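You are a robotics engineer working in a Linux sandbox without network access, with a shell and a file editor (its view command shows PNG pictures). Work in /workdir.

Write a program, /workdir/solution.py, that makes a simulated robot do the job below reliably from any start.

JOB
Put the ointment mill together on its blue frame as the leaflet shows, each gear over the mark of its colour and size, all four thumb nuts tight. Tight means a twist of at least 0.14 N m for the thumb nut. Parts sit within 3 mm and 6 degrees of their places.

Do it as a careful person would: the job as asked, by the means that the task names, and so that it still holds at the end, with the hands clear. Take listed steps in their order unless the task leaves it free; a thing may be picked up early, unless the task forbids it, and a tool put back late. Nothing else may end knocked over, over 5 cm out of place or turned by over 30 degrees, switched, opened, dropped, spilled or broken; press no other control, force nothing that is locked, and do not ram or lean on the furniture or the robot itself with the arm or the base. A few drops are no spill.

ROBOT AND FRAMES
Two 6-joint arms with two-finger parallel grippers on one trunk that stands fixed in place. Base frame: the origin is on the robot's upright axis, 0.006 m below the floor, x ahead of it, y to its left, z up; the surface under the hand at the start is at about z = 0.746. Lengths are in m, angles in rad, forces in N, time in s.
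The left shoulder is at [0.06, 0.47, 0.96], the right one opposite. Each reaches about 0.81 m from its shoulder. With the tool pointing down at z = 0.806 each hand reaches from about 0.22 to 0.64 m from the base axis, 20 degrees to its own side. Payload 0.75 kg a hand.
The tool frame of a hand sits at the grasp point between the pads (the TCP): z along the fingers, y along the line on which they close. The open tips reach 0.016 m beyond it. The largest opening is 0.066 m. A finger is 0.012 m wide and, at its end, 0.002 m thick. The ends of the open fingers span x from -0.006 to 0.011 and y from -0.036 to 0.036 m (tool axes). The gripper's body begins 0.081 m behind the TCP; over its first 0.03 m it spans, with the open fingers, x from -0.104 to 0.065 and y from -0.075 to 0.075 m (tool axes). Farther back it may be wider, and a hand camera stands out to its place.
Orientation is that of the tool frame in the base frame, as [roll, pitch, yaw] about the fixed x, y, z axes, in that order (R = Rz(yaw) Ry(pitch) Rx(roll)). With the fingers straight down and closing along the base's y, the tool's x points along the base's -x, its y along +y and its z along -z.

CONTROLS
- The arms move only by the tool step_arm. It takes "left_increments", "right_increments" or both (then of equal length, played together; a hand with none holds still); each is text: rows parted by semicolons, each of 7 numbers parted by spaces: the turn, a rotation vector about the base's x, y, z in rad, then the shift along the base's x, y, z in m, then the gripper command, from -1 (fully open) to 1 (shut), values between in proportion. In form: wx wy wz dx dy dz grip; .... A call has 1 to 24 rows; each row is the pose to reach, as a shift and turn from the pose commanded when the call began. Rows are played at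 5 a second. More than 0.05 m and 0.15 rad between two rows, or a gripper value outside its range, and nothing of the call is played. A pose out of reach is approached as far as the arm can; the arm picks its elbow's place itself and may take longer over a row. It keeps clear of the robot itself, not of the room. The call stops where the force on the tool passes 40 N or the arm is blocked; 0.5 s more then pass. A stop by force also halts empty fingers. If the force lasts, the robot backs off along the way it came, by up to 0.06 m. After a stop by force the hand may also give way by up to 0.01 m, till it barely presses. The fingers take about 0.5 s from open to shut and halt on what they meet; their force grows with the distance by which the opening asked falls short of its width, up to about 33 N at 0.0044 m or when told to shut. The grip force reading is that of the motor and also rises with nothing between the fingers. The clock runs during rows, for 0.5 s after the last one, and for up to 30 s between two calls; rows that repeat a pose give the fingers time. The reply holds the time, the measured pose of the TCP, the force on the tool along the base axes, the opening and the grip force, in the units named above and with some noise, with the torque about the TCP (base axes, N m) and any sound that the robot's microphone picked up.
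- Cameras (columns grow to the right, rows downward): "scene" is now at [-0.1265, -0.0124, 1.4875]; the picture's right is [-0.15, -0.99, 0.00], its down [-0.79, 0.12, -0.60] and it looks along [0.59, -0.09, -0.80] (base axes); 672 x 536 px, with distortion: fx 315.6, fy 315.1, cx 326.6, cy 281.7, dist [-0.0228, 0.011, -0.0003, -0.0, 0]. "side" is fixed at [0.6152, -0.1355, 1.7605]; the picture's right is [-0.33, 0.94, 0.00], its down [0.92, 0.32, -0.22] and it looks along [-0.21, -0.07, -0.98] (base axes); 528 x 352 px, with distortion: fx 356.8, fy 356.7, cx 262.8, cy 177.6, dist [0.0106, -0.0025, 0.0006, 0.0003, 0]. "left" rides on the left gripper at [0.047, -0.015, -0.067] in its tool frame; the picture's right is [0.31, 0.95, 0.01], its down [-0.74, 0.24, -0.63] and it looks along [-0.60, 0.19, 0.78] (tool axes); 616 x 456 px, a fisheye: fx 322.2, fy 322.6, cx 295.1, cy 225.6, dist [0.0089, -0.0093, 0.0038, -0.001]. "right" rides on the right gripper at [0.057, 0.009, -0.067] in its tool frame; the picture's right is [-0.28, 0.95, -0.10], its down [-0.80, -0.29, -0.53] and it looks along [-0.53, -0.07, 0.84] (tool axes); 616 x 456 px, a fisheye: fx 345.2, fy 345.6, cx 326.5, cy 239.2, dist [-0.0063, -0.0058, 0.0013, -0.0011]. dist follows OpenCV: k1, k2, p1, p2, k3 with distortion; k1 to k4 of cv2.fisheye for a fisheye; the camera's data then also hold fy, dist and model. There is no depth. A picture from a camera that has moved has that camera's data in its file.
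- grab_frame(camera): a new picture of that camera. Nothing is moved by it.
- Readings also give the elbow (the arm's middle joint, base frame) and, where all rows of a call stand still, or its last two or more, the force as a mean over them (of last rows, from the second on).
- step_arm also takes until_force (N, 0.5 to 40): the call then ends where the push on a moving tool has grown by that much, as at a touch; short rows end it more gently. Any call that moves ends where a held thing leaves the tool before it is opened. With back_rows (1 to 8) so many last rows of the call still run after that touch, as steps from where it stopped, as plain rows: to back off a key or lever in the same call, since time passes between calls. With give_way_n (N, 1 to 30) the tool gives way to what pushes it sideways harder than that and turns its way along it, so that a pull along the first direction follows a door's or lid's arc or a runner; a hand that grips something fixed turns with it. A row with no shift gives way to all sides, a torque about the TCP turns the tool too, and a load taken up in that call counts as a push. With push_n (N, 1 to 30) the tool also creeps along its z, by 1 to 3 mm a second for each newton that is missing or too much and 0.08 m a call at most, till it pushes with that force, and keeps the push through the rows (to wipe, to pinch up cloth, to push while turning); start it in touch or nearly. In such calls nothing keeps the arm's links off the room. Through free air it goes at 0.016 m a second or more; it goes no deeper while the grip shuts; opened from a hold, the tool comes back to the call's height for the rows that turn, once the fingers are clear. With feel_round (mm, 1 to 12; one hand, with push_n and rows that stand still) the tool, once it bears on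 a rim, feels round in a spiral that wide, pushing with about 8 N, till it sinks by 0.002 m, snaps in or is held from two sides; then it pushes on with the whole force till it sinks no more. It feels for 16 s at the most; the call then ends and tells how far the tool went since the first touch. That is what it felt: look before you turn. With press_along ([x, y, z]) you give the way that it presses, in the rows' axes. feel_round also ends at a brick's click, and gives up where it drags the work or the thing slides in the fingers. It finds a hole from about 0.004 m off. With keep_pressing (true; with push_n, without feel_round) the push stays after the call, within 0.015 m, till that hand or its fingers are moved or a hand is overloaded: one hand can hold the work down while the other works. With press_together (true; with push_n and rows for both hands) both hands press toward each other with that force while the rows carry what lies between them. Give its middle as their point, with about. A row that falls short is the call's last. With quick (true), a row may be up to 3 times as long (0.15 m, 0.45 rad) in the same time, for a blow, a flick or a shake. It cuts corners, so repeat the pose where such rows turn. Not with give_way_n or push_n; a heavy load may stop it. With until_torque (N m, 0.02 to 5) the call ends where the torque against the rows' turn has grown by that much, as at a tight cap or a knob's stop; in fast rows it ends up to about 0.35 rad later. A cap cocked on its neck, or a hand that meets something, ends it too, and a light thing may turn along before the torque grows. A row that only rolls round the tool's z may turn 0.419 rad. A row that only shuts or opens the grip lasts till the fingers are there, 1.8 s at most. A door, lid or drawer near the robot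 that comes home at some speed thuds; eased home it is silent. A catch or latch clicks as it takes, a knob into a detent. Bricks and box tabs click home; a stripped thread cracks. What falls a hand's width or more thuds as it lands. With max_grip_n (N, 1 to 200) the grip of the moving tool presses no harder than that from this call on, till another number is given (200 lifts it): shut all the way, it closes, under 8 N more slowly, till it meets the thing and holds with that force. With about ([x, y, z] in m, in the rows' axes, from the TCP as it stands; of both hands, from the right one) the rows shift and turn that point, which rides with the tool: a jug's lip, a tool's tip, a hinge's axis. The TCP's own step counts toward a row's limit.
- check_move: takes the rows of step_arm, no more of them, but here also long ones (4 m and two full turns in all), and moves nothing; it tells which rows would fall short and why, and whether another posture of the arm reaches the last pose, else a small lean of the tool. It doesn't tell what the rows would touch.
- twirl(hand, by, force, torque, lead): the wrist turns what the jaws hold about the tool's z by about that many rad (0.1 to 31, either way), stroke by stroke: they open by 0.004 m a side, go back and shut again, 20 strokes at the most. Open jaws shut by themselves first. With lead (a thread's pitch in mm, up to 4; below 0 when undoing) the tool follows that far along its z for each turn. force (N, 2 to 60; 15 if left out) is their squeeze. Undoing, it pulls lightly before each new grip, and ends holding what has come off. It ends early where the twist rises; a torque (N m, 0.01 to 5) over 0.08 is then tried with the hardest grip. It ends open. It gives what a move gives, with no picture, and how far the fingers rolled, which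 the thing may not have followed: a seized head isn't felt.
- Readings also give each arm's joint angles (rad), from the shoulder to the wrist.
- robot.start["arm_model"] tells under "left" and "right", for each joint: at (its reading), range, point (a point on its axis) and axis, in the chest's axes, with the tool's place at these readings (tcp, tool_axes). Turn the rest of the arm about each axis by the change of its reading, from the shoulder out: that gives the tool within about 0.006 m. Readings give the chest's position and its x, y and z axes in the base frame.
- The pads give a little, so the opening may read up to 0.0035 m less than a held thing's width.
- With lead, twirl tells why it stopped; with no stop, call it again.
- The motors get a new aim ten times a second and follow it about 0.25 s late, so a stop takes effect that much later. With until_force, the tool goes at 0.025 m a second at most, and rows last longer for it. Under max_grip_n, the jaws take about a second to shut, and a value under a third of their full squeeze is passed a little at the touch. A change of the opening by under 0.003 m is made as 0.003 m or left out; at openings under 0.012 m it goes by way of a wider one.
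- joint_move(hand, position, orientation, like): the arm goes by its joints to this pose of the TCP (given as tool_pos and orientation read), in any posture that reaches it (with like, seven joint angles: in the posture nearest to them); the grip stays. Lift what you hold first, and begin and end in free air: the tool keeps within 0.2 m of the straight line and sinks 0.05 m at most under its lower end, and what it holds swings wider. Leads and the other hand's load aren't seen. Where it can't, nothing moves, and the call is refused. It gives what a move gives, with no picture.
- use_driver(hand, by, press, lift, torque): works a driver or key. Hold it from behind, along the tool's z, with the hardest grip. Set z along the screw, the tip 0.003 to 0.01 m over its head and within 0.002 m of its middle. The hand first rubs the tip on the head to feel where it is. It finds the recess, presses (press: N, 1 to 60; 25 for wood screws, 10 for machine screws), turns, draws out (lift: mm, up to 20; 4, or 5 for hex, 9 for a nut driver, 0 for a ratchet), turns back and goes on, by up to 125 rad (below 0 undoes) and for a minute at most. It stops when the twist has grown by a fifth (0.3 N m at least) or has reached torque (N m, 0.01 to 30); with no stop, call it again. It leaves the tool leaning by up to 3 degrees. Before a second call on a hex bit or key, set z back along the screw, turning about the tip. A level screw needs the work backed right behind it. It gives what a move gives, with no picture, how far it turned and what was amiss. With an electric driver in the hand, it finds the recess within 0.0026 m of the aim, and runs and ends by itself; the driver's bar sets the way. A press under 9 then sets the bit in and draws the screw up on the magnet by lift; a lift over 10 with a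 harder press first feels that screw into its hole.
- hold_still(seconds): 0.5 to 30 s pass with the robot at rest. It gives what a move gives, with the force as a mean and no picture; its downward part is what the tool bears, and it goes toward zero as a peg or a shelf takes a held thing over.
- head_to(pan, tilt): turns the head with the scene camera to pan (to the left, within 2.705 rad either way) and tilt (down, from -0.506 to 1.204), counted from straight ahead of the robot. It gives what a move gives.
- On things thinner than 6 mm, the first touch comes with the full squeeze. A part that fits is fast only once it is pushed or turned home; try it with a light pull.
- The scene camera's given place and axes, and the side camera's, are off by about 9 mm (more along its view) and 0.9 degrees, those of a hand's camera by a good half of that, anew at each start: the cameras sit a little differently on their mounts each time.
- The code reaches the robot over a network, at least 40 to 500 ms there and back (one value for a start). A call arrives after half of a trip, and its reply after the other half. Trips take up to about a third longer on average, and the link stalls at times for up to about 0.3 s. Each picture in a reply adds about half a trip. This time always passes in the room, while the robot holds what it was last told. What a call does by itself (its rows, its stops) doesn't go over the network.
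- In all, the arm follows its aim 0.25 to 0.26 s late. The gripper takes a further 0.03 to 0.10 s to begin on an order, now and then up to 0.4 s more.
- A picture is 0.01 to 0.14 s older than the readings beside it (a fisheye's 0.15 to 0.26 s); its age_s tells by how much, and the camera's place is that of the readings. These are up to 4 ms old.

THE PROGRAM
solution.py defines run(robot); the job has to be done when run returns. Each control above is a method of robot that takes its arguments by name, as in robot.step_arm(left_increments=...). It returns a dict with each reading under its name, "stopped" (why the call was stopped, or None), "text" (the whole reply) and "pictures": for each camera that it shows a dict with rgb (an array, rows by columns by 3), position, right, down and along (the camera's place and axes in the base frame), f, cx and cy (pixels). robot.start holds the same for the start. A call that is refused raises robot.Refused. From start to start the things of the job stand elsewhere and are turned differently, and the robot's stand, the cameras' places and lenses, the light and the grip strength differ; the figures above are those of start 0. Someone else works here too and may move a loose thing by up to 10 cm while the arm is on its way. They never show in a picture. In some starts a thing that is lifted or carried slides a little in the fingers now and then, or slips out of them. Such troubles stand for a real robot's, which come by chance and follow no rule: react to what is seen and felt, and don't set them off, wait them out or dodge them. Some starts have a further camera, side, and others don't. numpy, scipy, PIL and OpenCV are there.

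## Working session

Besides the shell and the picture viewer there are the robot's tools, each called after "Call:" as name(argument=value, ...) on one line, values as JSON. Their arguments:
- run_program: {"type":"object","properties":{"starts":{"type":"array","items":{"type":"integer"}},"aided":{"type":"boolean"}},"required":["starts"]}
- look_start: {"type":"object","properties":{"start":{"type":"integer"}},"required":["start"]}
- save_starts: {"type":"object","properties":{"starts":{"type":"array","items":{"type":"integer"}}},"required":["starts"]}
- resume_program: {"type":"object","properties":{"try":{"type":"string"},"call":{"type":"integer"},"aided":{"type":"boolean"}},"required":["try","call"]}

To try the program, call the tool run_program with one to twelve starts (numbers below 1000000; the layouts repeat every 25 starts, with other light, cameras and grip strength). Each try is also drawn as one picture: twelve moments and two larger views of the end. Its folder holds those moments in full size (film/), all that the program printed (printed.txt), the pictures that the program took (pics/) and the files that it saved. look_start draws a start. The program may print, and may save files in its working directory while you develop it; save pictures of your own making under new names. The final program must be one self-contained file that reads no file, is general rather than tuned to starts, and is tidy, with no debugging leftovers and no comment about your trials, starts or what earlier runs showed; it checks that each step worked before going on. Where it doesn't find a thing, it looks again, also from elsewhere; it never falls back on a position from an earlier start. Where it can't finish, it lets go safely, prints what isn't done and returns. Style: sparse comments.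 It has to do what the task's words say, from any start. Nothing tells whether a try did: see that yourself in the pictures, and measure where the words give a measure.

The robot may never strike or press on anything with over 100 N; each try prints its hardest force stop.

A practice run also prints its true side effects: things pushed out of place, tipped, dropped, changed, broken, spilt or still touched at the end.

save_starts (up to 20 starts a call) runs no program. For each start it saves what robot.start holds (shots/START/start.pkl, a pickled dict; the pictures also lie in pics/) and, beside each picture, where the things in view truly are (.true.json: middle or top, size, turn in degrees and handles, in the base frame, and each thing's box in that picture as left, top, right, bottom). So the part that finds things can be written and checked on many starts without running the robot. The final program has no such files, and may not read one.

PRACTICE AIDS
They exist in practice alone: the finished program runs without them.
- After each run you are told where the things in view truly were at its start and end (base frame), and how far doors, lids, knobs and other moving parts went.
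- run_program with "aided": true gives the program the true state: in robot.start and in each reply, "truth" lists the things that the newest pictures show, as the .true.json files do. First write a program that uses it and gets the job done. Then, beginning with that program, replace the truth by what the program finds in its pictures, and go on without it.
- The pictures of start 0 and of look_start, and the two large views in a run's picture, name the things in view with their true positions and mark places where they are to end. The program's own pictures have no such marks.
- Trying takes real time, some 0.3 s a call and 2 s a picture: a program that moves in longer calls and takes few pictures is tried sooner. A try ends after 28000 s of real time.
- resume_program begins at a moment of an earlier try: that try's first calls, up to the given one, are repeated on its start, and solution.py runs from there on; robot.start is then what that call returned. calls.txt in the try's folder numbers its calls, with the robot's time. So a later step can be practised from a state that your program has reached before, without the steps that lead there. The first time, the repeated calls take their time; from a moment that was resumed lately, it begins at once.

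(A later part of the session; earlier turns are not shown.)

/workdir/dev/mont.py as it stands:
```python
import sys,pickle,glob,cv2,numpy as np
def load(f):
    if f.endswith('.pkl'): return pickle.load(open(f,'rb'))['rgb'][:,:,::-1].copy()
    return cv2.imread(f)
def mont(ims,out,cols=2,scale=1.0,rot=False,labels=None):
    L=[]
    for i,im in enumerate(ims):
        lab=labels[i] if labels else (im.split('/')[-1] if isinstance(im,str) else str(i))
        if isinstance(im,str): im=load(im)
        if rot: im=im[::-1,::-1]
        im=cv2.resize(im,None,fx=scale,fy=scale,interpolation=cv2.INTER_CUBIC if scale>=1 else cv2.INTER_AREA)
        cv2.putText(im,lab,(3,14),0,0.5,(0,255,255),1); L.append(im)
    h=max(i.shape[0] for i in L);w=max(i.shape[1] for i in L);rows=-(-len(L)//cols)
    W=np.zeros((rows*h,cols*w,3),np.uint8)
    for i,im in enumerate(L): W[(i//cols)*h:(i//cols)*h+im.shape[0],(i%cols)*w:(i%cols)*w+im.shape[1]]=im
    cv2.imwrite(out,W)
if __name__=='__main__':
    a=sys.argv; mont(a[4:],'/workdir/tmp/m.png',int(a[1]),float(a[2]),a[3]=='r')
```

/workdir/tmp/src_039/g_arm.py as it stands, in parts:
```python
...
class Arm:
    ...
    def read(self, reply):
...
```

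Call:
run_program(starts=[283,284,285,286,287,288,289,290])

```text
start 283: the program ran to its end; ended at 2106 s after 1202 calls; force stops 0; side effects: none; picture: runs/040_start283/film.png
truly, at the start (base frame, m): mill frame middle [0.483, -0.031, 0.811], turned -98.0 degrees; drive roller middle [0.649, 0.214, 0.784], turned -92.0 degrees; feed roller middle [0.525, 0.225, 0.783], turned -92.0 degrees; outlet roller middle [0.587, 0.208, 0.786], turned -92.0 degrees; clamp bar middle [0.602, -0.177, 0.754], turned -86.0 degrees; gear guard middle [0.608, -0.284, 0.804], turned -76.0 degrees; clamp bar middle [0.59, -0.224, 0.754], turned -85.0 degrees; gear guard middle [0.693, -0.355, 0.804], turned 82.0 degrees; hopper middle [0.428, -0.301, 0.765], turned -123.0 degrees; outlet chute middle [0.451, -0.199, 0.78], turned 4.0 degrees; catch pot middle [0.427, 0.135, 0.76], turned -55.0 degrees; thumb nut middle [0.355, 0.286, 0.752], turned -156.0 degrees; thumb nut middle [0.358, 0.174, 0.752], turned 169.0 degrees; thumb nut middle [0.321, 0.119, 0.752], turned 175.0 degrees; thumb nut middle [0.415, 0.239, 0.752], turned -151.0 degrees; epidermis block middle [0.403, -0.434, 0.752], turned -59.0 degrees
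truly, at the end (base frame, m): mill frame middle [0.33, -0.023, 0.811], turned -87.0 degrees; drive roller middle [0.361, -0.022, 0.83], turned -87.0 degrees; feed roller middle [0.397, -0.011, 0.829], turned -87.0 degrees; outlet roller middle [0.325, -0.032, 0.832], turned -87.0 degrees; clamp bar middle [0.365, -0.082, 0.866], turned -87.0 degrees; gear guard middle [0.366, -0.108, 0.816], turned -87.0 degrees; clamp bar middle [0.358, 0.042, 0.866], turned -87.0 degrees; gear guard middle [0.356, 0.066, 0.816], turned 93.0 degrees; hopper middle [0.38, -0.019, 0.871], turned -87.0 degrees; outlet chute middle [0.281, -0.025, 0.792], turned -86.0 degrees; catch pot middle [0.244, -0.028, 0.772], turned -1.0 degrees; thumb nut middle [0.433, -0.079, 0.876], turned 9.0 degrees; thumb nut middle [0.295, -0.087, 0.876], turned 78.0 degrees; thumb nut middle [0.288, 0.037, 0.876], turned -43.0 degrees; thumb nut middle [0.426, 0.045, 0.876], turned -172.0 degrees; epidermis block middle [0.403, -0.434, 0.752], turned -59.0 degrees
The mill is together and its four thumb nuts are tight.

start 284: the program ran to its end; ended at 1965 s after 870 calls; force stops 3, the hardest at 40 N; side effects: om cradle on the floor; om outlet on the floor; picture: runs/040_start284/film.png
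truly, at the start (base frame, m): mill frame middle [0.51, -0.201, 0.802], turned -103.0 degrees; drive roller middle [0.595, 0.073, 0.777], turned -99.0 degrees; feed roller middle [0.481, 0.098, 0.777], turned -99.0 degrees; outlet roller middle [0.536, 0.075, 0.779], turned -99.0 degrees; clamp bar middle [0.561, -0.341, 0.75], turned -106.0 degrees; gear guard middle [0.534, -0.451, 0.796], turned -78.0 degrees; clamp bar middle [0.569, -0.395, 0.75], turned -99.0 degrees; gear guard middle [0.559, -0.507, 0.796], turned 85.0 degrees; hopper middle [0.359, -0.446, 0.76], turned -109.0 degrees; outlet chute middle [0.342, -0.323, 0.774], turned -15.0 degrees; catch pot middle [0.391, -0.028, 0.755], turned -61.0 degrees; thumb nut middle [0.278, 0.027, 0.747], turned 180.0 degrees; thumb nut middle [0.311, 0.063, 0.747], turned -177.0 degrees; thumb nut middle [0.316, -0.017, 0.747], turned 177.0 degrees; thumb nut middle [0.459, -0.015, 0.747], turned -173.0 degrees; roller cradle middle [0.537, 0.082, 0.753], turned -99.0 degrees
truly, at the end (base frame, m): mill frame middle [0.307, -0.109, 0.802], turned -95.0 degrees; drive roller middle [0.335, -0.113, 0.82], turned -95.0 degrees; feed roller middle [0.368, -0.109, 0.829], turned -95.0 degrees; outlet roller middle [0.312, 0.145, 0.014], turned -155.0 degrees; clamp bar middle [0.561, -0.341, 0.75], turned -106.0 degrees; gear guard middle [0.534, -0.451, 0.796], turned -78.0 degrees; clamp bar middle [0.569, -0.395, 0.75], turned -99.0 degrees; gear guard middle [0.559, -0.507, 0.796], turned 85.0 degrees; hopper middle [0.359, -0.446, 0.76], turned -109.0 degrees; outlet chute middle [0.342, -0.323, 0.774], turned -15.0 degrees; catch pot middle [0.242, 0.094, 0.755], turned 18.0 degrees; thumb nut middle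 [0.278, 0.027, 0.747], turned 180.0 degrees; thumb nut middle [0.311, 0.063, 0.747], turned -177.0 degrees; thumb nut middle [0.219, 0.031, 0.747], turned 80.0 degrees; thumb nut middle [0.484, -0.024, 0.747], turned -94.0 degrees; epidermis block middle [0.413, -0.579, 0.749], turned -64.0 degrees
Giving up: a outlet roller is not to be found.
Not done: fit the feed roller, fit the outlet roller, fit the pot, fit the chute, fit the guard, fit the guard, fit the clamp bar, fit the clamp bar, fit the thumb nut, fit the thumb nut, fit the thumb nut, fit the thumb nut, fit the hopper.

start 285: the program ran to its end; ended at 2313 s after 1322 calls; force stops 1, the hardest at 40 N; side effects: none; picture: runs/040_start285/film.png
truly, at the start (base frame, m): mill frame middle [0.494, -0.155, 0.811], turned -102.0 degrees; drive roller middle [0.578, 0.07, 0.786], turned -106.0 degrees; feed roller middle [0.468, 0.11, 0.785], turned -106.0 degrees; outlet roller middle [0.52, 0.08, 0.787], turned -106.0 degrees; clamp bar middle [0.539, -0.313, 0.758], turned -84.0 degrees; gear guard middle [0.575, -0.435, 0.805], turned -100.0 degrees; clamp bar middle [0.533, -0.358, 0.758], turned -91.0 degrees; gear guard middle [0.544, -0.495, 0.805], turned 102.0 degrees; hopper middle [0.311, -0.458, 0.768], turned -71.0 degrees; outlet chute middle [0.334, -0.311, 0.782], turned 8.0 degrees; catch pot middle [0.356, 0.015, 0.763], turned -90.0 degrees; thumb nut middle [0.262, 0.077, 0.755], turned -166.0 degrees; thumb nut middle [0.395, 0.139, 0.755], turned -173.0 degrees; thumb nut middle [0.267, -0.058, 0.755], turned -164.0 degrees; thumb nut middle [0.36, -0.066, 0.755], turned 140.0 degrees; roller cradle middle [0.522, 0.087, 0.762], turned -106.0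 degrees
truly, at the end (base frame, m): mill frame middle [0.304, -0.094, 0.811], turned -96.0 degrees; drive roller middle [0.333, -0.098, 0.829], turned -96.0 degrees; feed roller middle [0.368, -0.094, 0.828], turned -96.0 degrees; outlet roller middle [0.297, -0.1, 0.831], turned -96.0 degrees; clamp bar middle [0.339, -0.039, 0.863], turned -96.0 degrees; gear guard middle [0.324, -0.179, 0.816], turned -96.0 degrees; clamp bar middle [0.327, -0.155, 0.863], turned -96.0 degrees; gear guard middle [0.342, -0.015, 0.816], turned 84.0 degrees; hopper middle [0.349, -0.099, 0.868], turned 84.0 degrees; outlet chute middle [0.258, -0.089, 0.794], turned -97.0 degrees; catch pot middle [0.223, -0.085, 0.774], turned 150.0 degrees; thumb nut middle [0.274, -0.032, 0.873], turned -78.0 degrees; thumb nut middle [0.391, -0.162, 0.873], turned -130.0 degrees; thumb nut middle [0.262, -0.148, 0.873], turned 7.0 degrees; thumb nut middle [0.404, -0.046, 0.873], turned -139.0 degrees; epidermis block middle [0.37, -0.602, 0.757], turned -124.0 degrees
The mill is together and its four thumb nuts are tight.

start 286: the program ran to its end; ended at 1615 s after 1151 calls; force stops 1, the hardest at 40 N; side effects: none; picture: runs/040_start286/film.png
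truly, at the start (base frame, m): mill frame middle [0.498, -0.108, 0.796], turned -94.0 degrees; drive roller middle [0.669, 0.134, 0.77], turned -98.0 degrees; feed roller middle [0.548, 0.157, 0.769], turned -98.0 degrees; outlet roller middle [0.607, 0.135, 0.772], turned -98.0 degrees; clamp bar middle [0.589, -0.254, 0.741], turned -102.0 degrees; gear guard middle [0.585, -0.373, 0.79], turned -87.0 degrees; clamp bar middle [0.565, -0.305, 0.741], turned -108.0 degrees; gear guard middle [0.54, -0.424, 0.79], turned 80.0 degrees; hopper middle [0.393, -0.373, 0.751], turned -81.0 degrees; outlet chute middle [0.383, -0.248, 0.766], turned -4.0 degrees; catch pot middle [0.379, 0.048, 0.746], turned -95.0 degrees; thumb nut middle [0.335, 0.128, 0.738], turned -165.0 degrees; thumb nut middle [0.396, 0.214, 0.738], turned 160.0 degrees; thumb nut middle [0.422, 0.171, 0.738], turned -169.0 degrees; thumb nut middle [0.449, 0.102, 0.738], turned 162.0 degrees; roller cradle middle [0.608, 0.142, 0.745], turned -98.0 degrees
truly, at the end (base frame, m): mill frame middle [0.308, -0.101, 0.796], turned -90.0 degrees; drive roller middle [0.339, -0.102, 0.815], turned -90.0 degrees; feed roller middle [0.375, -0.092, 0.815], turned -90.0 degrees; outlet roller middle [0.302, -0.109, 0.817], turned -90.0 degrees; clamp bar middle [0.339, -0.161, 0.851], turned -90.0 degrees; gear guard middle [0.339, -0.187, 0.802], turned -90.0 degrees; clamp bar middle [0.338, -0.039, 0.851], turned -90.0 degrees; gear guard middle [0.338, -0.015, 0.802], turned 90.0 degrees; hopper middle [0.357, -0.099, 0.856], turned -89.0 degrees; outlet chute middle [0.26, -0.101, 0.778], turned -90.0 degrees; catch pot middle [0.222, -0.102, 0.758], turned -164.0 degrees; thumb nut middle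 [0.407, -0.161, 0.861], turned -64.0 degrees; thumb nut middle [0.271, -0.162, 0.861], turned 60.0 degrees; thumb nut middle [0.27, -0.04, 0.861], turned -67.0 degrees; thumb nut middle [0.406, -0.039, 0.861], turned -29.0 degrees; epidermis block middle [0.416, -0.494, 0.74], turned -95.0 degrees
The mill is together and its four thumb nuts are tight.

start 287: the program ran to its end; ended at 1515 s after 1131 calls; force stops 0; side effects: none; picture: runs/040_start287/film.png
truly, at the start (base frame, m): mill frame middle [0.469, -0.146, 0.813], turned -100.0 degrees; drive roller middle [0.628, 0.102, 0.787], turned -81.0 degrees; feed roller middle [0.51, 0.091, 0.786], turned -81.0 degrees; outlet roller middle [0.571, 0.086, 0.789], turned -81.0 degrees; clamp bar middle [0.545, -0.298, 0.759], turned -91.0 degrees; gear guard middle [0.493, -0.4, 0.807], turned -82.0 degrees; clamp bar middle [0.537, -0.338, 0.759], turned -88.0 degrees; gear guard middle [0.546, -0.458, 0.807], turned 87.0 degrees; hopper middle [0.321, -0.421, 0.769], turned -87.0 degrees; outlet chute middle [0.361, -0.31, 0.784], turned -18.0 degrees; catch pot middle [0.344, 0.006, 0.764], turned -87.0 degrees; thumb nut middle [0.291, 0.121, 0.756], turned -140.0 degrees; thumb nut middle [0.392, 0.166, 0.756], turned -168.0 degrees; thumb nut middle [0.362, 0.098, 0.756], turned -175.0 degrees; thumb nut middle [0.422, 0.045, 0.756], turned 157.0 degrees; roller cradle middle [0.57, 0.093, 0.762], turned -81.0 degrees
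truly, at the end (base frame, m): mill frame middle [0.303, -0.092, 0.813], turned -91.0 degrees; drive roller middle [0.332, -0.094, 0.831], turned -91.0 degrees; feed roller middle [0.368, -0.085, 0.831], turned -91.0 degrees; outlet roller middle [0.297, -0.101, 0.833], turned -91.0 degrees; clamp bar middle [0.333, -0.152, 0.866], turned -91.0 degrees; gear guard middle [0.332, -0.176, 0.818], turned -91.0 degrees; clamp bar middle [0.334, -0.033, 0.866], turned -91.0 degrees; gear guard middle [0.334, -0.01, 0.818], turned 89.0 degrees; hopper middle [0.351, -0.092, 0.871], turned -91.0 degrees; outlet chute middle [0.256, -0.092, 0.795], turned -91.0 degrees; catch pot middle [0.22, -0.091, 0.775], turned 44.0 degrees; thumb nut middle [0.398, -0.153, 0.876], turned 77.0 degrees; thumb nut middle [0.266, -0.152, 0.876], turned -168.0 degrees; thumb nut middle [0.267, -0.032, 0.876], turned -15.0 degrees; thumb nut middle [0.4, -0.034, 0.876], turned 61.0 degrees; epidermis block middle [0.38, -0.535, 0.757], turned -113.0 degrees
The mill is together and its four thumb nuts are tight.

start 288: the program ran to its end; ended at 1653 s after 1100 calls; force stops 0; side effects: none; picture: runs/040_start288/film.png
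truly, at the start (base frame, m): mill frame middle [0.512, -0.063, 0.806], turned -87.0 degrees; drive roller middle [0.652, 0.131, 0.781], turned -106.0 degrees; feed roller middle [0.541, 0.17, 0.78], turned -105.0 degrees; outlet roller middle [0.594, 0.14, 0.783], turned -106.0 degrees; clamp bar middle [0.602, -0.19, 0.753], turned -87.0 degrees; gear guard middle [0.672, -0.335, 0.8], turned -113.0 degrees; clamp bar middle [0.585, -0.264, 0.753], turned -90.0 degrees; gear guard middle [0.622, -0.39, 0.8], turned 73.0 degrees; hopper middle [0.396, -0.36, 0.763], turned -78.0 degrees; outlet chute middle [0.438, -0.24, 0.778], turned -21.0 degrees; catch pot middle [0.319, 0.083, 0.758], turned -122.0 degrees; thumb nut middle [0.293, 0.13, 0.751], turned 174.0 degrees; thumb nut middle [0.332, 0.199, 0.751], turned 168.0 degrees; thumb nut middle [0.371, 0.132, 0.751], turned -163.0 degrees; thumb nut middle [0.443, 0.097, 0.751], turned 176.0 degrees; roller cradle middle [0.596, 0.147, 0.757], turned -106.0 degrees
truly, at the end (base frame, m): mill frame middle [0.3, -0.079, 0.806], turned -88.0 degrees; drive roller middle [0.33, -0.079, 0.824], turned -88.0 degrees; feed roller middle [0.364, -0.069, 0.824], turned -88.0 degrees; outlet roller middle [0.295, -0.085, 0.826], turned -87.0 degrees; clamp bar middle [0.332, -0.135, 0.859], turned -88.0 degrees; gear guard middle [0.333, -0.159, 0.811], turned -88.0 degrees; clamp bar middle [0.327, -0.019, 0.859], turned -88.0 degrees; gear guard middle [0.326, 0.005, 0.811], turned 92.0 degrees; hopper middle [0.347, -0.076, 0.863], turned -88.0 degrees; outlet chute middle [0.254, -0.081, 0.789], turned -86.0 degrees; catch pot middle [0.218, -0.083, 0.769], turned 111.0 degrees; thumb nut middle [0.397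, -0.133, 0.868], turned 44.0 degrees; thumb nut middle [0.267, -0.139, 0.868], turned -165.0 degrees; thumb nut middle [0.392, -0.016, 0.868], turned 86.0 degrees; thumb nut middle [0.262, -0.022, 0.868], turned 49.0 degrees; fat block middle [0.417, -0.529, 0.76], turned -33.0 degrees
The mill is together and its four thumb nuts are tight.

start 289: the program ran to its end; ended at 1910 s after 1254 calls; force stops 1, the hardest at 40 N; side effects: none; picture: runs/040_start289/film.png
truly, at the start (base frame, m): mill frame middle [0.516, -0.033, 0.809], turned -108.0 degrees; drive roller middle [0.621, 0.218, 0.782], turned -86.0 degrees; feed roller middle [0.497, 0.217, 0.782], turned -86.0 degrees; outlet roller middle [0.56, 0.207, 0.784], turned -86.0 degrees; clamp bar middle [0.519, -0.182, 0.753], turned -96.0 degrees; gear guard middle [0.53, -0.301, 0.803], turned -93.0 degrees; clamp bar middle [0.548, -0.24, 0.753], turned -96.0 degrees; gear guard middle [0.501, -0.369, 0.803], turned 79.0 degrees; hopper middle [0.309, -0.268, 0.764], turned -69.0 degrees; outlet chute middle [0.358, -0.158, 0.779], turned -8.0 degrees; catch pot middle [0.326, 0.034, 0.759], turned -137.0 degrees; thumb nut middle [0.327, 0.244, 0.751], turned -134.0 degrees; thumb nut middle [0.428, 0.306, 0.751], turned 150.0 degrees; thumb nut middle [0.305, 0.176, 0.751], turned -156.0 degrees; thumb nut middle [0.362, 0.173, 0.751], turned 146.0 degrees; epidermis block middle [0.361, -0.383, 0.752], turned -150.0 degrees
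truly, at the end (base frame, m): mill frame middle [0.32, -0.012, 0.809], turned -87.0 degrees; drive roller middle [0.35, -0.011, 0.828], turned -87.0 degrees; feed roller middle [0.387, 0.0, 0.828], turned -87.0 degrees; outlet roller middle [0.315, -0.021, 0.83], turned -87.0 degrees; clamp bar middle [0.354, -0.071, 0.864], turned -87.0 degrees; gear guard middle [0.355, -0.096, 0.815], turned -87.0 degrees; clamp bar middle [0.348, 0.052, 0.864], turned -87.0 degrees; gear guard middle [0.346, 0.076, 0.815], turned 93.0 degrees; hopper middle [0.37, -0.008, 0.869], turned -87.0 degrees; outlet chute middle [0.272, -0.014, 0.791], turned -87.0 degrees; catch pot middle [0.234, -0.017, 0.771], turned 96.0 degrees; thumb nut middle [0.416, 0.055, 0.874], turned -129.0 degrees; thumb nut middle [0.422, -0.068, 0.874], turned -67.0 degrees; thumb nut middle [0.279, 0.047, 0.874], turned -169.0 degrees; thumb nut middle [0.285, -0.075, 0.874], turned 143.0 degrees; fat block middle [0.359, -0.505, 0.759], turned -87.0 degrees
The mill is together and its four thumb nuts are tight.

start 290: the program ran to its end; ended at 1937 s after 1173 calls; force stops 1, the hardest at 40 N; side effects: none; picture: runs/040_start290/film.png
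truly, at the start (base frame, m): mill frame middle [0.533, -0.119, 0.806], turned -88.0 degrees; drive roller middle [0.617, 0.134, 0.779], turned -83.0 degrees; feed roller middle [0.496, 0.126, 0.779], turned -83.0 degrees; outlet roller middle [0.558, 0.119, 0.781], turned -83.0 degrees; clamp bar middle [0.557, -0.246, 0.751], turned -91.0 degrees; gear guard middle [0.53, -0.378, 0.8], turned -71.0 degrees; clamp bar middle [0.586, -0.295, 0.751], turned -89.0 degrees; gear guard middle [0.629, -0.436, 0.8], turned 84.0 degrees; hopper middle [0.378, -0.344, 0.761], turned -41.0 degrees; outlet chute middle [0.284, -0.132, 0.776], turned -31.0 degrees; catch pot middle [0.358, 0.087, 0.756], turned -119.0 degrees; thumb nut middle [0.275, 0.095, 0.748], turned -155.0 degrees; thumb nut middle [0.328, 0.224, 0.748], turned -179.0 degrees; thumb nut middle [0.26, 0.051, 0.748], turned 172.0 degrees; thumb nut middle [0.427, 0.151, 0.748], turned -134.0 degrees; roller cradle middle [0.557, 0.127, 0.754], turned -83.0 degrees
truly, at the end (base frame, m): mill frame middle [0.308, -0.093, 0.806], turned -90.0 degrees; drive roller middle [0.338, -0.094, 0.825], turned -90.0 degrees; feed roller middle [0.375, -0.086, 0.824], turned -90.0 degrees; outlet roller middle [0.302, -0.102, 0.826], turned -90.0 degrees; clamp bar middle [0.338, -0.154, 0.86], turned -90.0 degrees; gear guard middle [0.339, -0.178, 0.811], turned -90.0 degrees; clamp bar middle [0.338, -0.032, 0.86], turned -90.0 degrees; gear guard middle [0.338, -0.008, 0.811], turned 90.0 degrees; hopper middle [0.356, -0.093, 0.865], turned 90.0 degrees; outlet chute middle [0.26, -0.094, 0.788], turned -92.0 degrees; catch pot middle [0.223, -0.094, 0.768], turned 110.0 degrees; thumb nut middle [0.271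, -0.033, 0.87], turned -58.0 degrees; thumb nut middle [0.271, -0.154, 0.87], turned 130.0 degrees; thumb nut middle [0.406, -0.032, 0.87], turned 0.0 degrees; thumb nut middle [0.406, -0.154, 0.87], turned 51.0 degrees; epidermis block middle [0.39, -0.494, 0.749], turned -144.0 degrees
The mill is together and its four thumb nuts are tight.
```

```bash
cd /workdir; ls runs/040_start284/film; head -3 runs/040_start284/calls.txt | cut -c1-200; grep -n -iE "stop|refus|joint_move" runs/040_start284/calls.txt | cut -c1-160 | head -20; python3 dev/mont.py 4 0.55 n $(ls runs/040_start284/film/* | head -8)
```

```text
00_0s.png
01_52s.png
02_94s.png
03_186s.png
04_260s.png
05_405s.png
06_570s.png
07_860s.png
08_1039s.png
09_1326s.png
10_1610s.png
11_1965s.png
1 5.5 s step_arm
2 7.6 s step_arm
3 8.4 s joint_move
3:3 8.4 s joint_move
5:5 10.8 s joint_move
263:263 390.8 s joint_move
266:266 400.3 s joint_move
317:317 472.2 s joint_move
332:332 488.7 s joint_move
```

View /workdir/tmp/m.png

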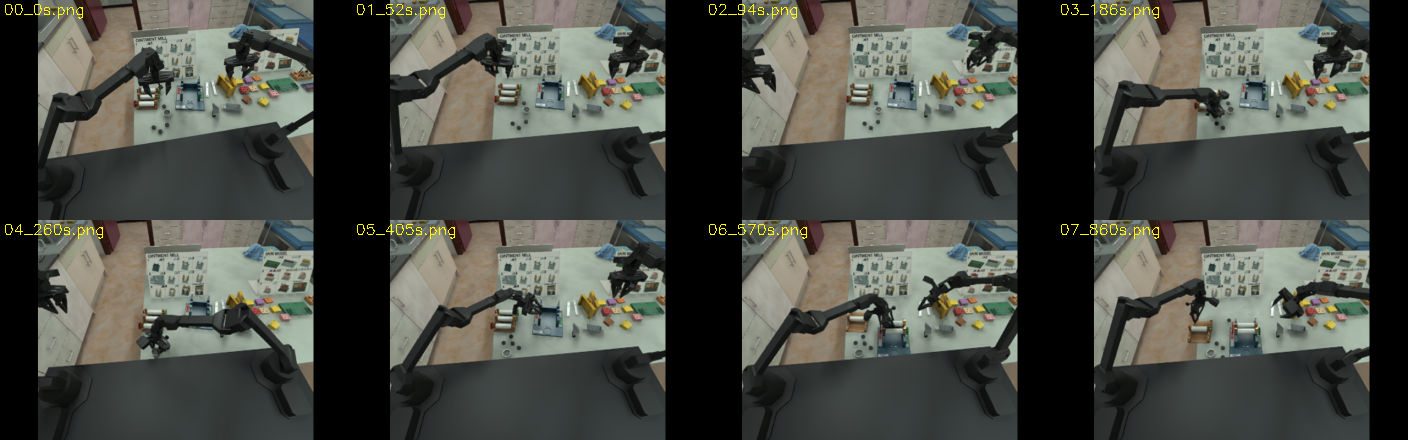

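```bash
cd /workdir && sed -n '/def best_carry/,/def relay/p' src/i_plan.py | head -120; sed -n '/def cradle_track/,/^    def [a-bd-z]/p' src/i_plan.py; grep -h -E "misfit feed roller" runs/0[23]*/log.txt | wc -l; python3 - <<'E'
import glob,re
for d in sorted(glob.glob('/workdir/runs/0[23]*/log.txt')):
    if d.split('/')[-2]<'025': continue
    L=open(d).read().split('\n')
    for j,l in enumerate(L):
        if re.search(r'release (feed|outlet|drive) roller frame',l):
            b=re.findall(r'\[(.*?)\]',[x for x in L[:j] if '=sink' in x][-1])[0].split(); bb=re.findall(r'\[(.*?)\]',L[j-1])[0].split()
            n=[x for x in L[j:] if 'misfit' in x or 'TROUB' in x][0]
            a=re.findall(r'\[(.*?)\]',n)
            if not a or abs(float(a[0].split()[2]))>1.5 or ('feed' in l and float(b[2])>9): print(d.split('/')[-2][:3],d.split('start')[1][:3],l.split()[3][0],b[2],','.join(bb[:2]),'->',a and ','.join(a[0].split()[:4]),end=' | ')
E
```

```text
    def best_carry(self, part, targets, arms=None, holds=None):
        start, obstacles, best, known = part.T, self.world.solids(part), None, {}

        def space(arm, T, opening, own=None):
            key = (arm.name, opening, *np.rint(T * 999.9).flat)
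            if key not in known:
                known[key] = self.grip_space(arm, T, opening, obstacles)
                if own is not None and clearance(hand_solids(T, opening), [own], MM) < 0.6 * MM:
                    known[key] = -1.0
            return known[key]

        for carry in self.carries(part, start, targets, arms or self.arms, part.kind.grasps if holds is None else holds):
            if best and carry.cost >= best.cost:
                break
            hold = self.hold(carry.grasp)
            taking = space(carry.arm, start @ hold, self.opening(carry.grasp), part.solid(start))
            # The rollers nearly touch, so the fingers may have to let one slide the last bit down its slots.
            for drop in np.arange(0, 15 if part.kind in ROLLERS else 1, 2) * MM if taking > 0.5 * MM else ():
                leaving = space(carry.arm, shifted(carry.target, EZ * drop) @ hold, self.opening(carry.grasp, 3 * MM))
                leaving += 2 * MM * (part.kind in ROLLERS)
                cost = carry.cost + drop / (5 * MM) + sum(max(0, 4 - s / MM) ** 2 / 4 for s in (taking, leaving))
                if leaving > 0.5 * MM and (not best or cost < best.cost):
                    best = carry._replace(cost=cost, drop=drop)
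        return best

    @staticmethod
    def swept(arm, q):
        solids = arm_solids(arm, q, max(arm.grip, arm.opening))
        return solids + [arm.load.solid(arm.pose_at(q) @ arm.load.offset.value)] if arm.load else solids

    def in_air(self, solids, obstacles):
        lowest = min(solid.bottom for solid in solids)
        return lowest > self.world.height + BERTH and self.free_space(solids, obstacles, BERTH) >= BERTH

    def ascent(self, arm, T, obstacles):
        """Postures at each level above a pose. A stretched arm draws in as it rises, where it has room to."""
        way = [arm.solve(T)]
        for level in range(1, 21):
            above = shifted(arm.pose_at(way[-1]), EZ * LEVEL)
            way.append(arm.solve(above))
            if level > 1 and way[-1][2] < EASY_BEND:
                drawn = arm.solve(above, min(EASY_BEND, way[-2][2] + 0.05))
                if self.free_space(self.swept(arm, drawn), obstacles, 0.01) >= 0.01:
                    way[-1] = drawn
        return way

    def route(self, arm, goal):
        """Postures that lead up, over whatever stands between, and down to just above the goal."""
        obstacles, ends = self.world.solids(arm.load), (arm.hand.T, goal)
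        up, down = (self.ascent(arm, T, obstacles) for T in ends)
        for height in min(T[2, 3] for T in ends) + np.arange(20) * LEVEL:
            i, j = (int(np.ceil(max(0, height - T[2, 3]) / LEVEL)) for T in ends)
            if all(self.in_air(self.swept(arm, q), obstacles) for q in stations(up[i], down[j])):
                break
        way = [(arm.pose_at(q), q[2]) for q in up[i:0:-2][::-1] + down[j:j + 1] + down[j:0:-2] + down[:1] * 2]
        return [arm.solve(shifted(T, EZ * arm.sag(T)), np.clip(bend, LOWEST[2], EASY_BEND)) for T, bend in way]

    def meets(self, arm, route, obstacles, berth):
        return any(clearance(self.swept(arm, q), obstacles, berth) < berth
                   for a, b in zip(route, route[1:]) for q in stations(a, b)[:0:-2])

    def crosses(self, arm, route, berth=0.04):
        """Whether a route meets the other arm, or ends between that and its parking place."""
        other = arm.other
        return (self.meets(arm, route, self.swept(other, other.q), berth)
                or self.meets(other, [other.q, other.solve(other.parking)], self.swept(arm, route[-1]), berth))

    def outlooks(self, arm, target, distances, slants, rolls=(0,)):
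        """Poses in free air and in easy reach from which the hand's camera faces the target."""
        obstacles = self.world.solids()
        for angles in itertools.product(distances, range(-30, 136, 15), slants, rolls):
            T = outlook(arm, target, *angles)
            q = arm.solve(T)
            if (arm.room(q) > 0.2 and abs(q[3]) < 1.4
                    and self.in_air(arm_solids(arm, arm.solve(shifted(T, -EZ * 0.01)), WIDEST), obstacles)):
                yield T

    def tour(self, arm, target, count):
        """Outlooks on the target from high up, in postures as unlike as can be."""
        poses = [T for T in self.outlooks(arm, target, (0.27, 0.35), (15, 30, 42, 54), (-50, 0, 50))
                 if T[2, 3] > self.world.height + 0.185 and T[0, 3] < max(target[0], 0.35)]
        if not poses:
            return []
        postures = np.array([arm.solve(T) for T in poses])
        chosen = [np.argmin(norm(postures - np.median(postures, 0)))]
        while len(chosen) < min(count, len(poses)):
            chosen.append(np.argmax(norm(postures[:, None] - postures[chosen]).min(1)))
        for i in range(1, len(chosen)):
            chosen[i:] = sorted(chosen[i:], key=lambda k: norm(postures[k] - postures[chosen[i - 1]]))
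        return [poses[i] for i in chosen]

    def vantage(self, arm, part, poses):
        """Where this hand best watches a part that the other hand takes through these poses."""
        fixed = self.world.solids(part) + [body.solid() for body in arm.other.bodies() + [arm.rig.stand]]
        subjects = [part.solid(T) for T in poses]
        target, options = np.mean([solid.middle for solid in subjects], 0), []
        for T in self.outlooks(arm, target, (0.17, 0.21, 0.26, 0.32), (35, 50, 65), (-40, 0, 40)):
            view = arm.view.moved(T @ arm.mount.value)
            apart = norm(np.cross(unit(target - view.eye), unit(target - (arm.other.hand.T @ arm.other.mount.value)[:3, 3])))
            options.append(((0.5 + apart) / np.sqrt(norm(target - view.eye)) - 0.1 * norm(arm.solve(T) - arm.q), T, view))
        best, best_pose = 0.0, None
        for worth, T, view in sorted(options, key=lambda option: -option[0]):
            if worth > best and not self.crosses(arm, [arm.solve(arm.parking), arm.solve(T)], 0.06):
                hiding = fixed + hand_solids(T, WIDEST)[:2]
                worth *= np.mean([view.sees(view.edges(s, framed=False)[0][::3], hiding).mean() for s in subjects]) ** 0.7
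                if worth > best:
                    best, best_pose = worth, T
        return best_pose

    def free_spots(self, part, attitude, yaws, keep_out=()):
        """Poses on the bare table, or for a roller in the cradle, that are clear of all else and of `keep_out`."""
        world = self.world
        if part.kind in ROLLERS:
            solids = [part.solid(T @ pose(R=attitude)) for slot in world.slots for T in (slot.T, slot.T @ FLIP)]
            return [s.T for s in solids if clearance([s], world.solids(part, world.cradle), 2 * MM) >= 2 * MM]
        obstacles, rest = world.solids(part) + list(keep_out), world.rest(part.kind, attitude)
        places = itertools.product(np.arange(0.22, 0.56, 0.02), np.arange(*world.sides, 0.02))
        solids = [part.solid(flat_pose(x, y, 0, yaw) @ rest) for (x, y), yaw in zip(places, itertools.cycle(yaws))]
        return [s.T for s in solids if self.free_space([s], obstacles, 0.028) >= 0.028 and world.is_bare(s)]

    def cradle_track(self, reach, keep_out):
        """Poses through which to draw the cradle till all its rollers are within that reach, and what is in the way."""
        cradle, options = self.world.cradle, []
        for aside in np.array([0.02, 0.04, 0, 0.06]) * np.sign(cradle.T[1, 3]):
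            spots = [shifted(cradle.T, (-nearer, aside, 0)) for nearer in np.arange(abs(aside), 0.3, 0.005)]
            spot = next((T for T in spots if self.roller_reach(T) < reach), spots[-1])
            track = line(cradle.T, spot, 0.025)
            blockers, effort = self.blockers(cradle, track)
            options.append((effort - 200 * clearance([cradle.solid(spot)], keep_out, 0.025), track, blockers))
        return min(options, key=lambda option: option[0])[1:]


306
026 1/l f 13.1 0.,0.1 -> 0.7,0.,0.1,0.1 | 026 11/ f 14.5 0.3,1.2 -> 0.8,0.6,0.,-0.1 | 026 17/ f 13.5 -0.1,-0.1 -> 0.4,0.2,0.3,-0. | 026 20/ f 13.8 0.3,0.6 -> 0.7,0.8,0.1,0.2 | 026 23/ f 14.4 0.3,0.5 -> -0.2,-0.2,0.1,0. | 026 24/ f 14.6 -0.3,1.1 -> 0.8,0.5,0.5,0.1 | 027 203 f 14.6 1.,-0.2 -> -0.1,0.2,0.3,0.4 | 027 205 f 13.2 -0.1,-0.5 -> -0.3,0.,0.3,0. | 027 206 f 12.1 -0.2,0. -> -0.6,0.1,0.1,-0. | 027 207 f 13.2 -0.1,0.2 -> 1.5,0.8,0.3,0.1 | 027 208 f 13.3 -0.,-0.4 -> -0.6,0.9,0.2,0.2 | 027 209 f 13.3 0.1,0.1 -> -0.1,0.8,0.1,0.3 | 027 210 f 13.1 -0.3,0.5 -> -0.7,0.6,0.,0.1 | 028 211 f 14.1 -0.9,0.4 -> -0.6,0.9,0.3,-0. | 028 212 f 14.2 0.,-0.2 -> -0.1,0.7,0.2,-0.1 | 028 213 f 13. 0.4,0.3 -> 0.3,0.3,-0.,0. | 028 214 f 14.6 -1.,0. -> -0.5,0.2,0.4,0. | 028 215 f 14.6 -0.2,0.1 -> -0.5,0.6,0.,-0.1 | 028 216 f 13.5 -0.8,-0.2 -> 0.1,0.3,0.2,-0.1 | 028 217 f 13.5 0.2,0.1 -> 0.2,0.4,0.3,-0. | 028 229 f 13.1 -0.2,-0.3 -> -0.,0.3,0.1,0. | 029 218 f 12.9 0.4,0.1 -> 0.1,0.7,-0.1,-0.1 | 029 219 f 15. 1.2,0.9 -> 1.1,0.2,0.1,0.1 | 029 220 f 12. -0.2,-0.2 -> 0.3,0.,0.2,0. | 029 221 f 10.6 -0.4,-0.1 -> -0.2,0.7,0.2,0.1 | 029 222 f 14.5 -0.2,-0.6 -> 0.,0.,0.2,0.2 | 029 223 f 14.1 -0.9,-0.3 -> -0.1,0.3,0.,0.1 | 029 225 f 13.2 -0.4,-0.1 -> -0.4,0.1,0.1,-0.1 | 030 224 f 12.2 0.4,-0.5 -> -0.3,-0.2,0.1,0.2 | 030 226 f 14.9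 -0.9,-1.5 -> -0.6,0.6,0.1,0. | 030 227 f 14. -0.6,0.3 -> -0.8,0.1,0.2,0.2 | 030 228 f 12.5 0.1,-0.1 -> -0.1,0.4,0.2,0.2 | 030 230 f 11.4 -0.4,0.5 -> -0.4,0.8,-0.,-0.2 | 030 231 f 14.7 0.7,0.8 -> 0.7,0.1,0.2,0.1 | 030 232 f 13.7 -0.2,0.5 -> 0.4,0.3,0.5,0.3 | 030 233 f 14.9 -0.9,0.6 -> 0.7,0.3,0.2,-0.1 | 031 234 f 14. -0.5,-0.6 -> 0.,0.4,0.2,0.3 | 031 235 f 13.2 0.4,-0.2 -> 1.3,0.2,0.1,0.1 | 031 236 f 14.6 0.8,1.3 -> 0.7,0.3,0.2,0.1 | 031 237 f 12.2 0.3,0.3 -> 1.,0.2,0.1,0.2 | 031 238 f 14.6 0.,-1. -> -0.2,0.,0.2,0.2 | 031 239 f 11.8 -1.1,-0.1 -> 0.5,-0.,0.3,0.1 | 031 240 f 14. 1.,0.9 -> 0.1,0.3,0.2,0.1 | 031 241 f 12.2 -0.5,-0.1 -> -0.1,0.4,0.,-0.1 | 032 242 f 13.2 -0.5,-0.1 -> -0.3,-0.3,0.2,-0.1 | 032 243 f 13.7 -0.7,-0.4 -> -0.3,0.3,0.1,-0. | 032 244 f 14. -0.8,0.9 -> 0.6,0.8,0.3,-0.2 | 032 245 f 14.3 -0.1,-0.5 -> 0.,-0.1,0.1,0. | 032 246 f 12.4 -0.9,-0.2 -> -0.2,0.3,-0.1,0.2 | 032 247 f 13.4 -0.1,0.8 -> -0.1,-0.2,0.,0.4 | 032 248 f 13.6 -0.7,-0.5 -> -0.5,-0.3,0.2,0. | 032 249 f 13.2 -0.7,-0.2 -> 0.1,-0.2,0.1,-0.1 | 037 101 f 12.9 -0.9,0.2 -> 0.3,0.8,0.2,-0.1 | 037 264 f 12.4 0.2,-0. -> 0.2,0.6,0.6,0.1 | 037 265 f 14.3 -0.9,-0.7 -> 1.2,-0.2,0.2,0.1 | 037 7/l f 14.2 -0.,0.3 -> 0.5,0.3,0.3,0.1 | 038 266 f 13. -0.1,0.3 -> 1.,-0.1,0.1,0.1 | 038 268 f 14.5 -0.5,-0.4 -> -0.,0.3,0.1,-0.1 | 038 269 f 13.3 -0.1,-0. -> -0.,0.4,0.2,0. | 038 270 f 13.7 0.2,0.3 -> 0.1,0.5,0.1,0.1 | 038 271 f 9.9 -0.5,0.6 -> 0.3,0.9,0.2,0.1 | 038 272 f 11.4 -0.6,0.5 -> 0.4,0.3,0.2,0.2 | 038 273 f 14.3 -0.7,-1.2 -> -0.4,0.2,0.1,-0.2 | 038 274 f 12. -0.8,0. -> -0.6,0.1,0.1,-0.1 | 039 275 f 13.2 -0.5,-0.1 -> -0.7,0.3,0.1,-0.1 | 039 276 f 14.9 -0.6,-1.2 -> -0.5,0.3,0.1,0.2 | 039 277 f 13.9 0.2,0.5 -> 0.5,0.7,0.1,0.2 | 039 278 f 13.6 -0.5,0. -> -0.5,0.4,0.2,0.3 | 039 279 f 14.5 0.2,0.2 -> 0.6,0.2,0.3,0.4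 | 039 280 f 14.4 0.3,0.2 -> 1.,0.,0.4,0.2 | 039 281 f 13.9 -1.2,-0.8 -> -0.7,1.5,8.5,-1.4 | 039 282 f 14.7 -0.2,-0.7 -> 0.1,0.4,0.1,-0.1 | 
```

```bash
cd /workdir && sed -n 1,46p src/c_models.py; grep -n -E "ROLLER|FEED|DRIVE" src/c_models.py | cut -c1-200; ls runs/039_start281/ov | awk -F_ '$1>=349 && $1<=378' | tr '\n' ' '; d=runs/039_start281/ov; python3 dev/mont.py 2 0.8 n $d/0356_left.jpg $d/0357_right.jpg
```

```text
# ---------------------------------------------------------------- the kit (mm; x right, y to the rear, z up)

BAR_HOLES = (-69, 69)


def frame_shape():
    s = Shape(4.0)
    s.box((-102, 102), (-119, 119), (0, 12), "blue", 1.2)
    s.box((-53.5, 53.5), (89, 108.7), (12, 57.7), "blue", 0.9)
    teeth = ((-47, -17.6), (5.6, 19.4), (42.6, 56.4), (79.6, 108.7))
    for side in (-1, 1):
        xs = (53.5 * side, 70.2 * side)
        s.box(xs, (-47, 108.7), (12, 70), "blue", 0.9)
        for i, (a, b) in enumerate(teeth):
            s.prism(xs, [(a, 70), (b, 70), (a, 86), (b, 86), (a + 2 * (i > 0), 88.1), (b - 2 * (i < 3), 88.1)],
                    "blue", 0.9)
        for end in (-1, 1):
            s.drum((62 * side, 31 + 69 * end, 88), (62 * side, 31 + 69 * end, 134), 2.9, "steel", 0.8)
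            s.drum((87 * side, 31 + 74 * end, 12), (87 * side, 31 + 74 * end, 22), 3, "steel", 0.8)
        s.drum((12 * side, -43, 12), (12 * side, -43, 22), 3, "steel", 0.8)
        s.patch((73.8 * side, 96.3 * side), (-34.3, 96.1), 12.2)
    for side, y, half in ((1, -6, 12), (1, 31, 20.8), (-1, 31, 11), (-1, 68, 22)):
        s.patch((76.2 * side, 93.9 * side), (y - half, y + half), 12.2)
    s.patch((-97.3, -34.8), (-107.6, -87.1), 12.2)
    s.ring((0, -87.4, 16.6), EZ, 26.4)
    s.ring((0, -87.4, 16.6), EZ, 28.8, 0.5)
    return s.finish()


def roller_shape(red, green):
    s = Shape()
    s.drum((-52.2, 0, 0), (52.2, 0, 0), 18.1, "white", 1.8)
    for side, radius, paint in ((-1, red, "red"), (1, green, "green")):
        s.box((54.3 * side, 69.9 * side), (-10.9, 10.9), (-12.2, 12.2), "brass", 0.3)
        s.box((54.6 * side, 69.7 * side), (-5.9, 5.9), (12.2, 30), "brass", 0.3)
        if radius:
            s.drum((78 * side, 0, 0), (86 * side, 0, 0), radius, paint, weight=0.5)
    return s.finish()


def cradle_shape():
    s = Shape(5.0)
    s.box((-72, 72), (-90, 90), (0, 6), "brass")
    for side in (-1, 1):
        s.box((54 * side, 70 * side), (-88, 88), (6, 24), "brass")
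    return s.finish(2)
229:DRIVE = roller_kind("drive roller", 12.9, 22.7)
230:FEED = roller_kind("feed roller", 24.2, 0)
249:ROLLERS = (DRIVE, FEED, OUTLET)
254:STEPS = [(DRIVE, (0, 31, 82, 0)), (FEED, (0, 68, 82, 0)), (OUTLET, (0, -6, 82, 0)),
0350_left.jpg 0351_right.jpg 0356_left.jpg 0357_right.jpg 0364_right.jpg 0368_right.jpg 0376_right.jpg 
```

View /workdir/tmp/m.png

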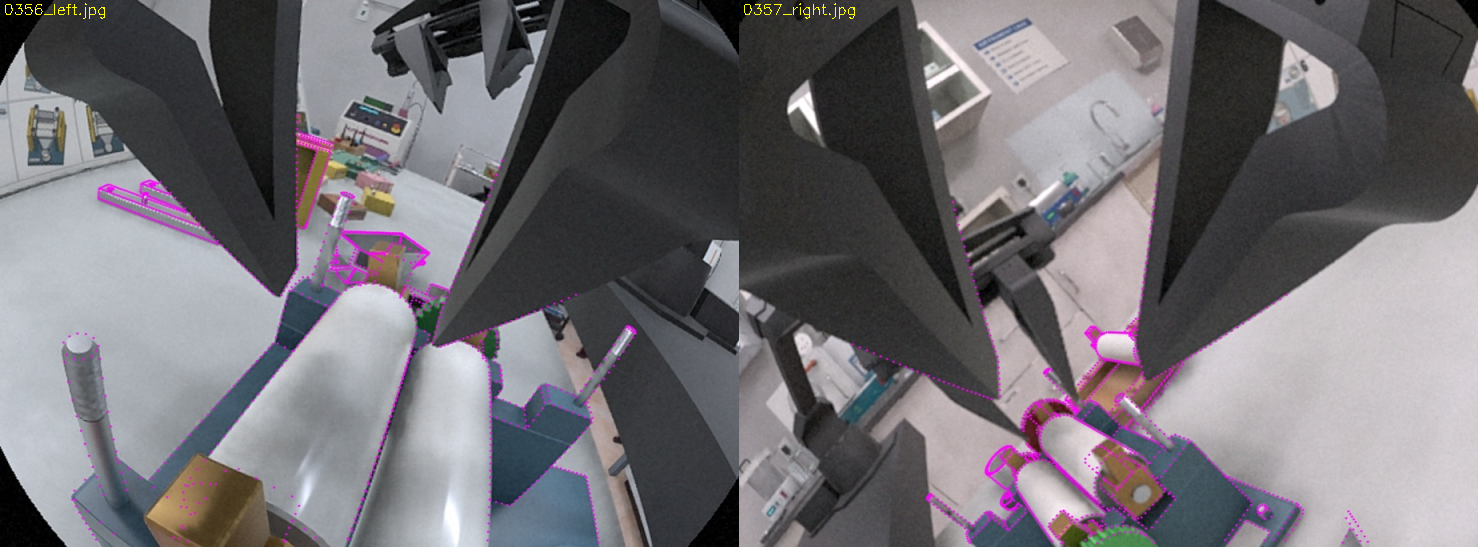

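```bash
cd /workdir && grep -n "^Grasp\|^Carry" -A1 src/*.py | cut -c1-170; sed -n '/^def line_grasps/,/^$/p;/^def roller_kind/,/return/p' src/c_models.py; sed -n '/    def hold(/,/    def grip_space/p' src/i_plan.py | head -14; cat dev/s2.py; sed -n '/^def run/,$p' dev/wrap.py | head -20; ls runs/039_start281/st | grep -E "^035[5-9]"
```

```text
src/c_models.py:151:Grasp = namedtuple("Grasp", "R point back width play cost")
src/c_models.py-152-LEANS = range(-56, 57, 8)
--
src/i_plan.py:3:Carry = namedtuple("Carry", "cost arm grasp target drop")
src/i_plan.py-4-BERTH, STAND_BERTH, LEVEL = 0.02, 0.008, 0.015
def line_grasps(points, across, width, play, costs):
    return [grasp for point, cost in zip(points, costs)
            for grasp in grasps(point, across, -EZ, width, play, LEANS, cost)]

def roller_kind(name, red, green):
    kind = Kind(name, roller_shape(red, green), roller_grasps(), 1, 24, (0, 0, 38), 13.0)
    kind.topples(itertools.product((25, 50, 85, 115), (-90, 90)), roller_grasps([0], range(50, 311, 10)))
    return kind
    def hold(self, grasp):
        return pose(grasp.point * self.world.size - grasp.back, grasp.R)

    def opening(self, grasp, play=None):
        return min(WIDEST, grasp.width * self.world.size + (grasp.play if play is None else play))

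    def free_space(self, solids, obstacles, enough):
        """The clearance from the obstacles, the robot's stand and the leaflet that leans back behind the work."""
        corners = np.vstack([solid.world(solid.shape.corners) for solid in solids])
        rear = (self.world.rear + 0.35 * (corners[:, 2] - self.world.height) - corners[:, 0]).min()
        return min(rear, clearance(solids, obstacles + [self.stand], enough))

    def grip_space(self, arm, T, opening, obstacles):
def nutz(job, arm, nut):
    job.rig.look(arm); C = [o for o in D.truth if o['name'].endswith('thumb nut')]; m = nut.solid().middle
    o = min(C, key=lambda o: norm(m - o['centre'])); L('NUT', {k: v for k, v in o.items() if k not in ('box','name','size')}, 'q', arm.q.round(2).tolist(), 'hand', arm.hand.T[:3, 3] * 1e3)
def roll(job, arm, to, pace=0.4, **opt):
    by = to - arm.aim[5]; n = int(abs(by) / pace) + 1; axis = links(arm.shoulder, arm.aim)[-1][:3, 2]
    rows = ";".join(" ".join(f"{x:.5f}" for x in np.r_[axis * by * (i + 1) / n, 0, 0, 0, 1 - 2 * arm.grip / WIDEST]) for i in range(n))
    r = job.rig.call('step_arm', **{arm.name + '_increments': rows}, **opt)
    arm.aim = arm.q if r['stopped'] else np.r_[arm.aim[:5], to]
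    return r
def scenario(robot):
    job = resume(robot, '013_start14/ck_0855*'); nut = [p for p in job.world.parts if p.kind is NUT and p.seat][0]
    carry = job.plan.best_carry(nut, [nut.T], holds=[grasp for grasp in NUT.grasps if grasp.R[2, 2] < -0.999]); arm = carry.arm
    job.reach_for(nut, carry); checkpoint(job, 'atnut'); nutz(job, arm, nut)
    spot = job.world.seat_pose((*nut.seat[:2], 124, 0))[:3, 3] + EZ * 0.022
    arm.glide(EZ * (spot[2] + arm.sag(arm.hand.T) - arm.aimed[2, 3]))
    for i in range(9):
        roll(job, arm, -2.9); arm.set_grip(0.0)
        if i == 6: break
        roll(job, arm, 2.9); arm.set_grip(0.04); arm.glide(0.5 * (spot - arm.hand.T[:3, 3]))
    roll(job, arm, 0.0); n = 0
    for i in range(60):
        r = roll(job, arm, arm.aim[5] + (0.04 if n < 10 else 0.2)); tz = r['right_ft_torque'][2]; n += tz > 0.1 or n > 2
        L('STEP', arm.q[5] * 1e3, (arm.aim[5] - arm.q[5]) * 1e3, tz, r['right_finger_force'])
        if n and n % 4 == 0: nutz(job, arm, nut)
        if n > 16: break
def run(robot):
    for d in ('raw', 'ov', 'st'): os.makedirs(d, exist_ok=True)
    D.out, D.calls, D.live = open('log.txt', 'w'), open('moves.txt', 'w'), True; D.truth = robot.start.get('truth', [])
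    D.start = int(re.findall(r'start(\d+)', os.getcwd())[-1]); t0 = time.time()
    try: scenario(Proxy(robot))
    except Exception: s = traceback.format_exc(); L(s); print(s[-90:])
    try: flush(); dump(D.job, 'end.pkl')
    except Exception: pass
    print('calls', D.n, 'wall', round(time.time() - t0), 'cpu', round(time.process_time()), 'MB', __import__('resource').getrusage(0).ru_maxrss // 1024)
def resume(robot, pat):
    import glob
    f = sorted(glob.glob('/workdir/runs/' + pat))[0]; D.job = job = undump(f, robot); D.n = int(re.findall(r'ck_(\d+)', f)[0]); return job
0357_follow_mill.pkl
0357_track.pkl
0358_best_carry.pkl
```

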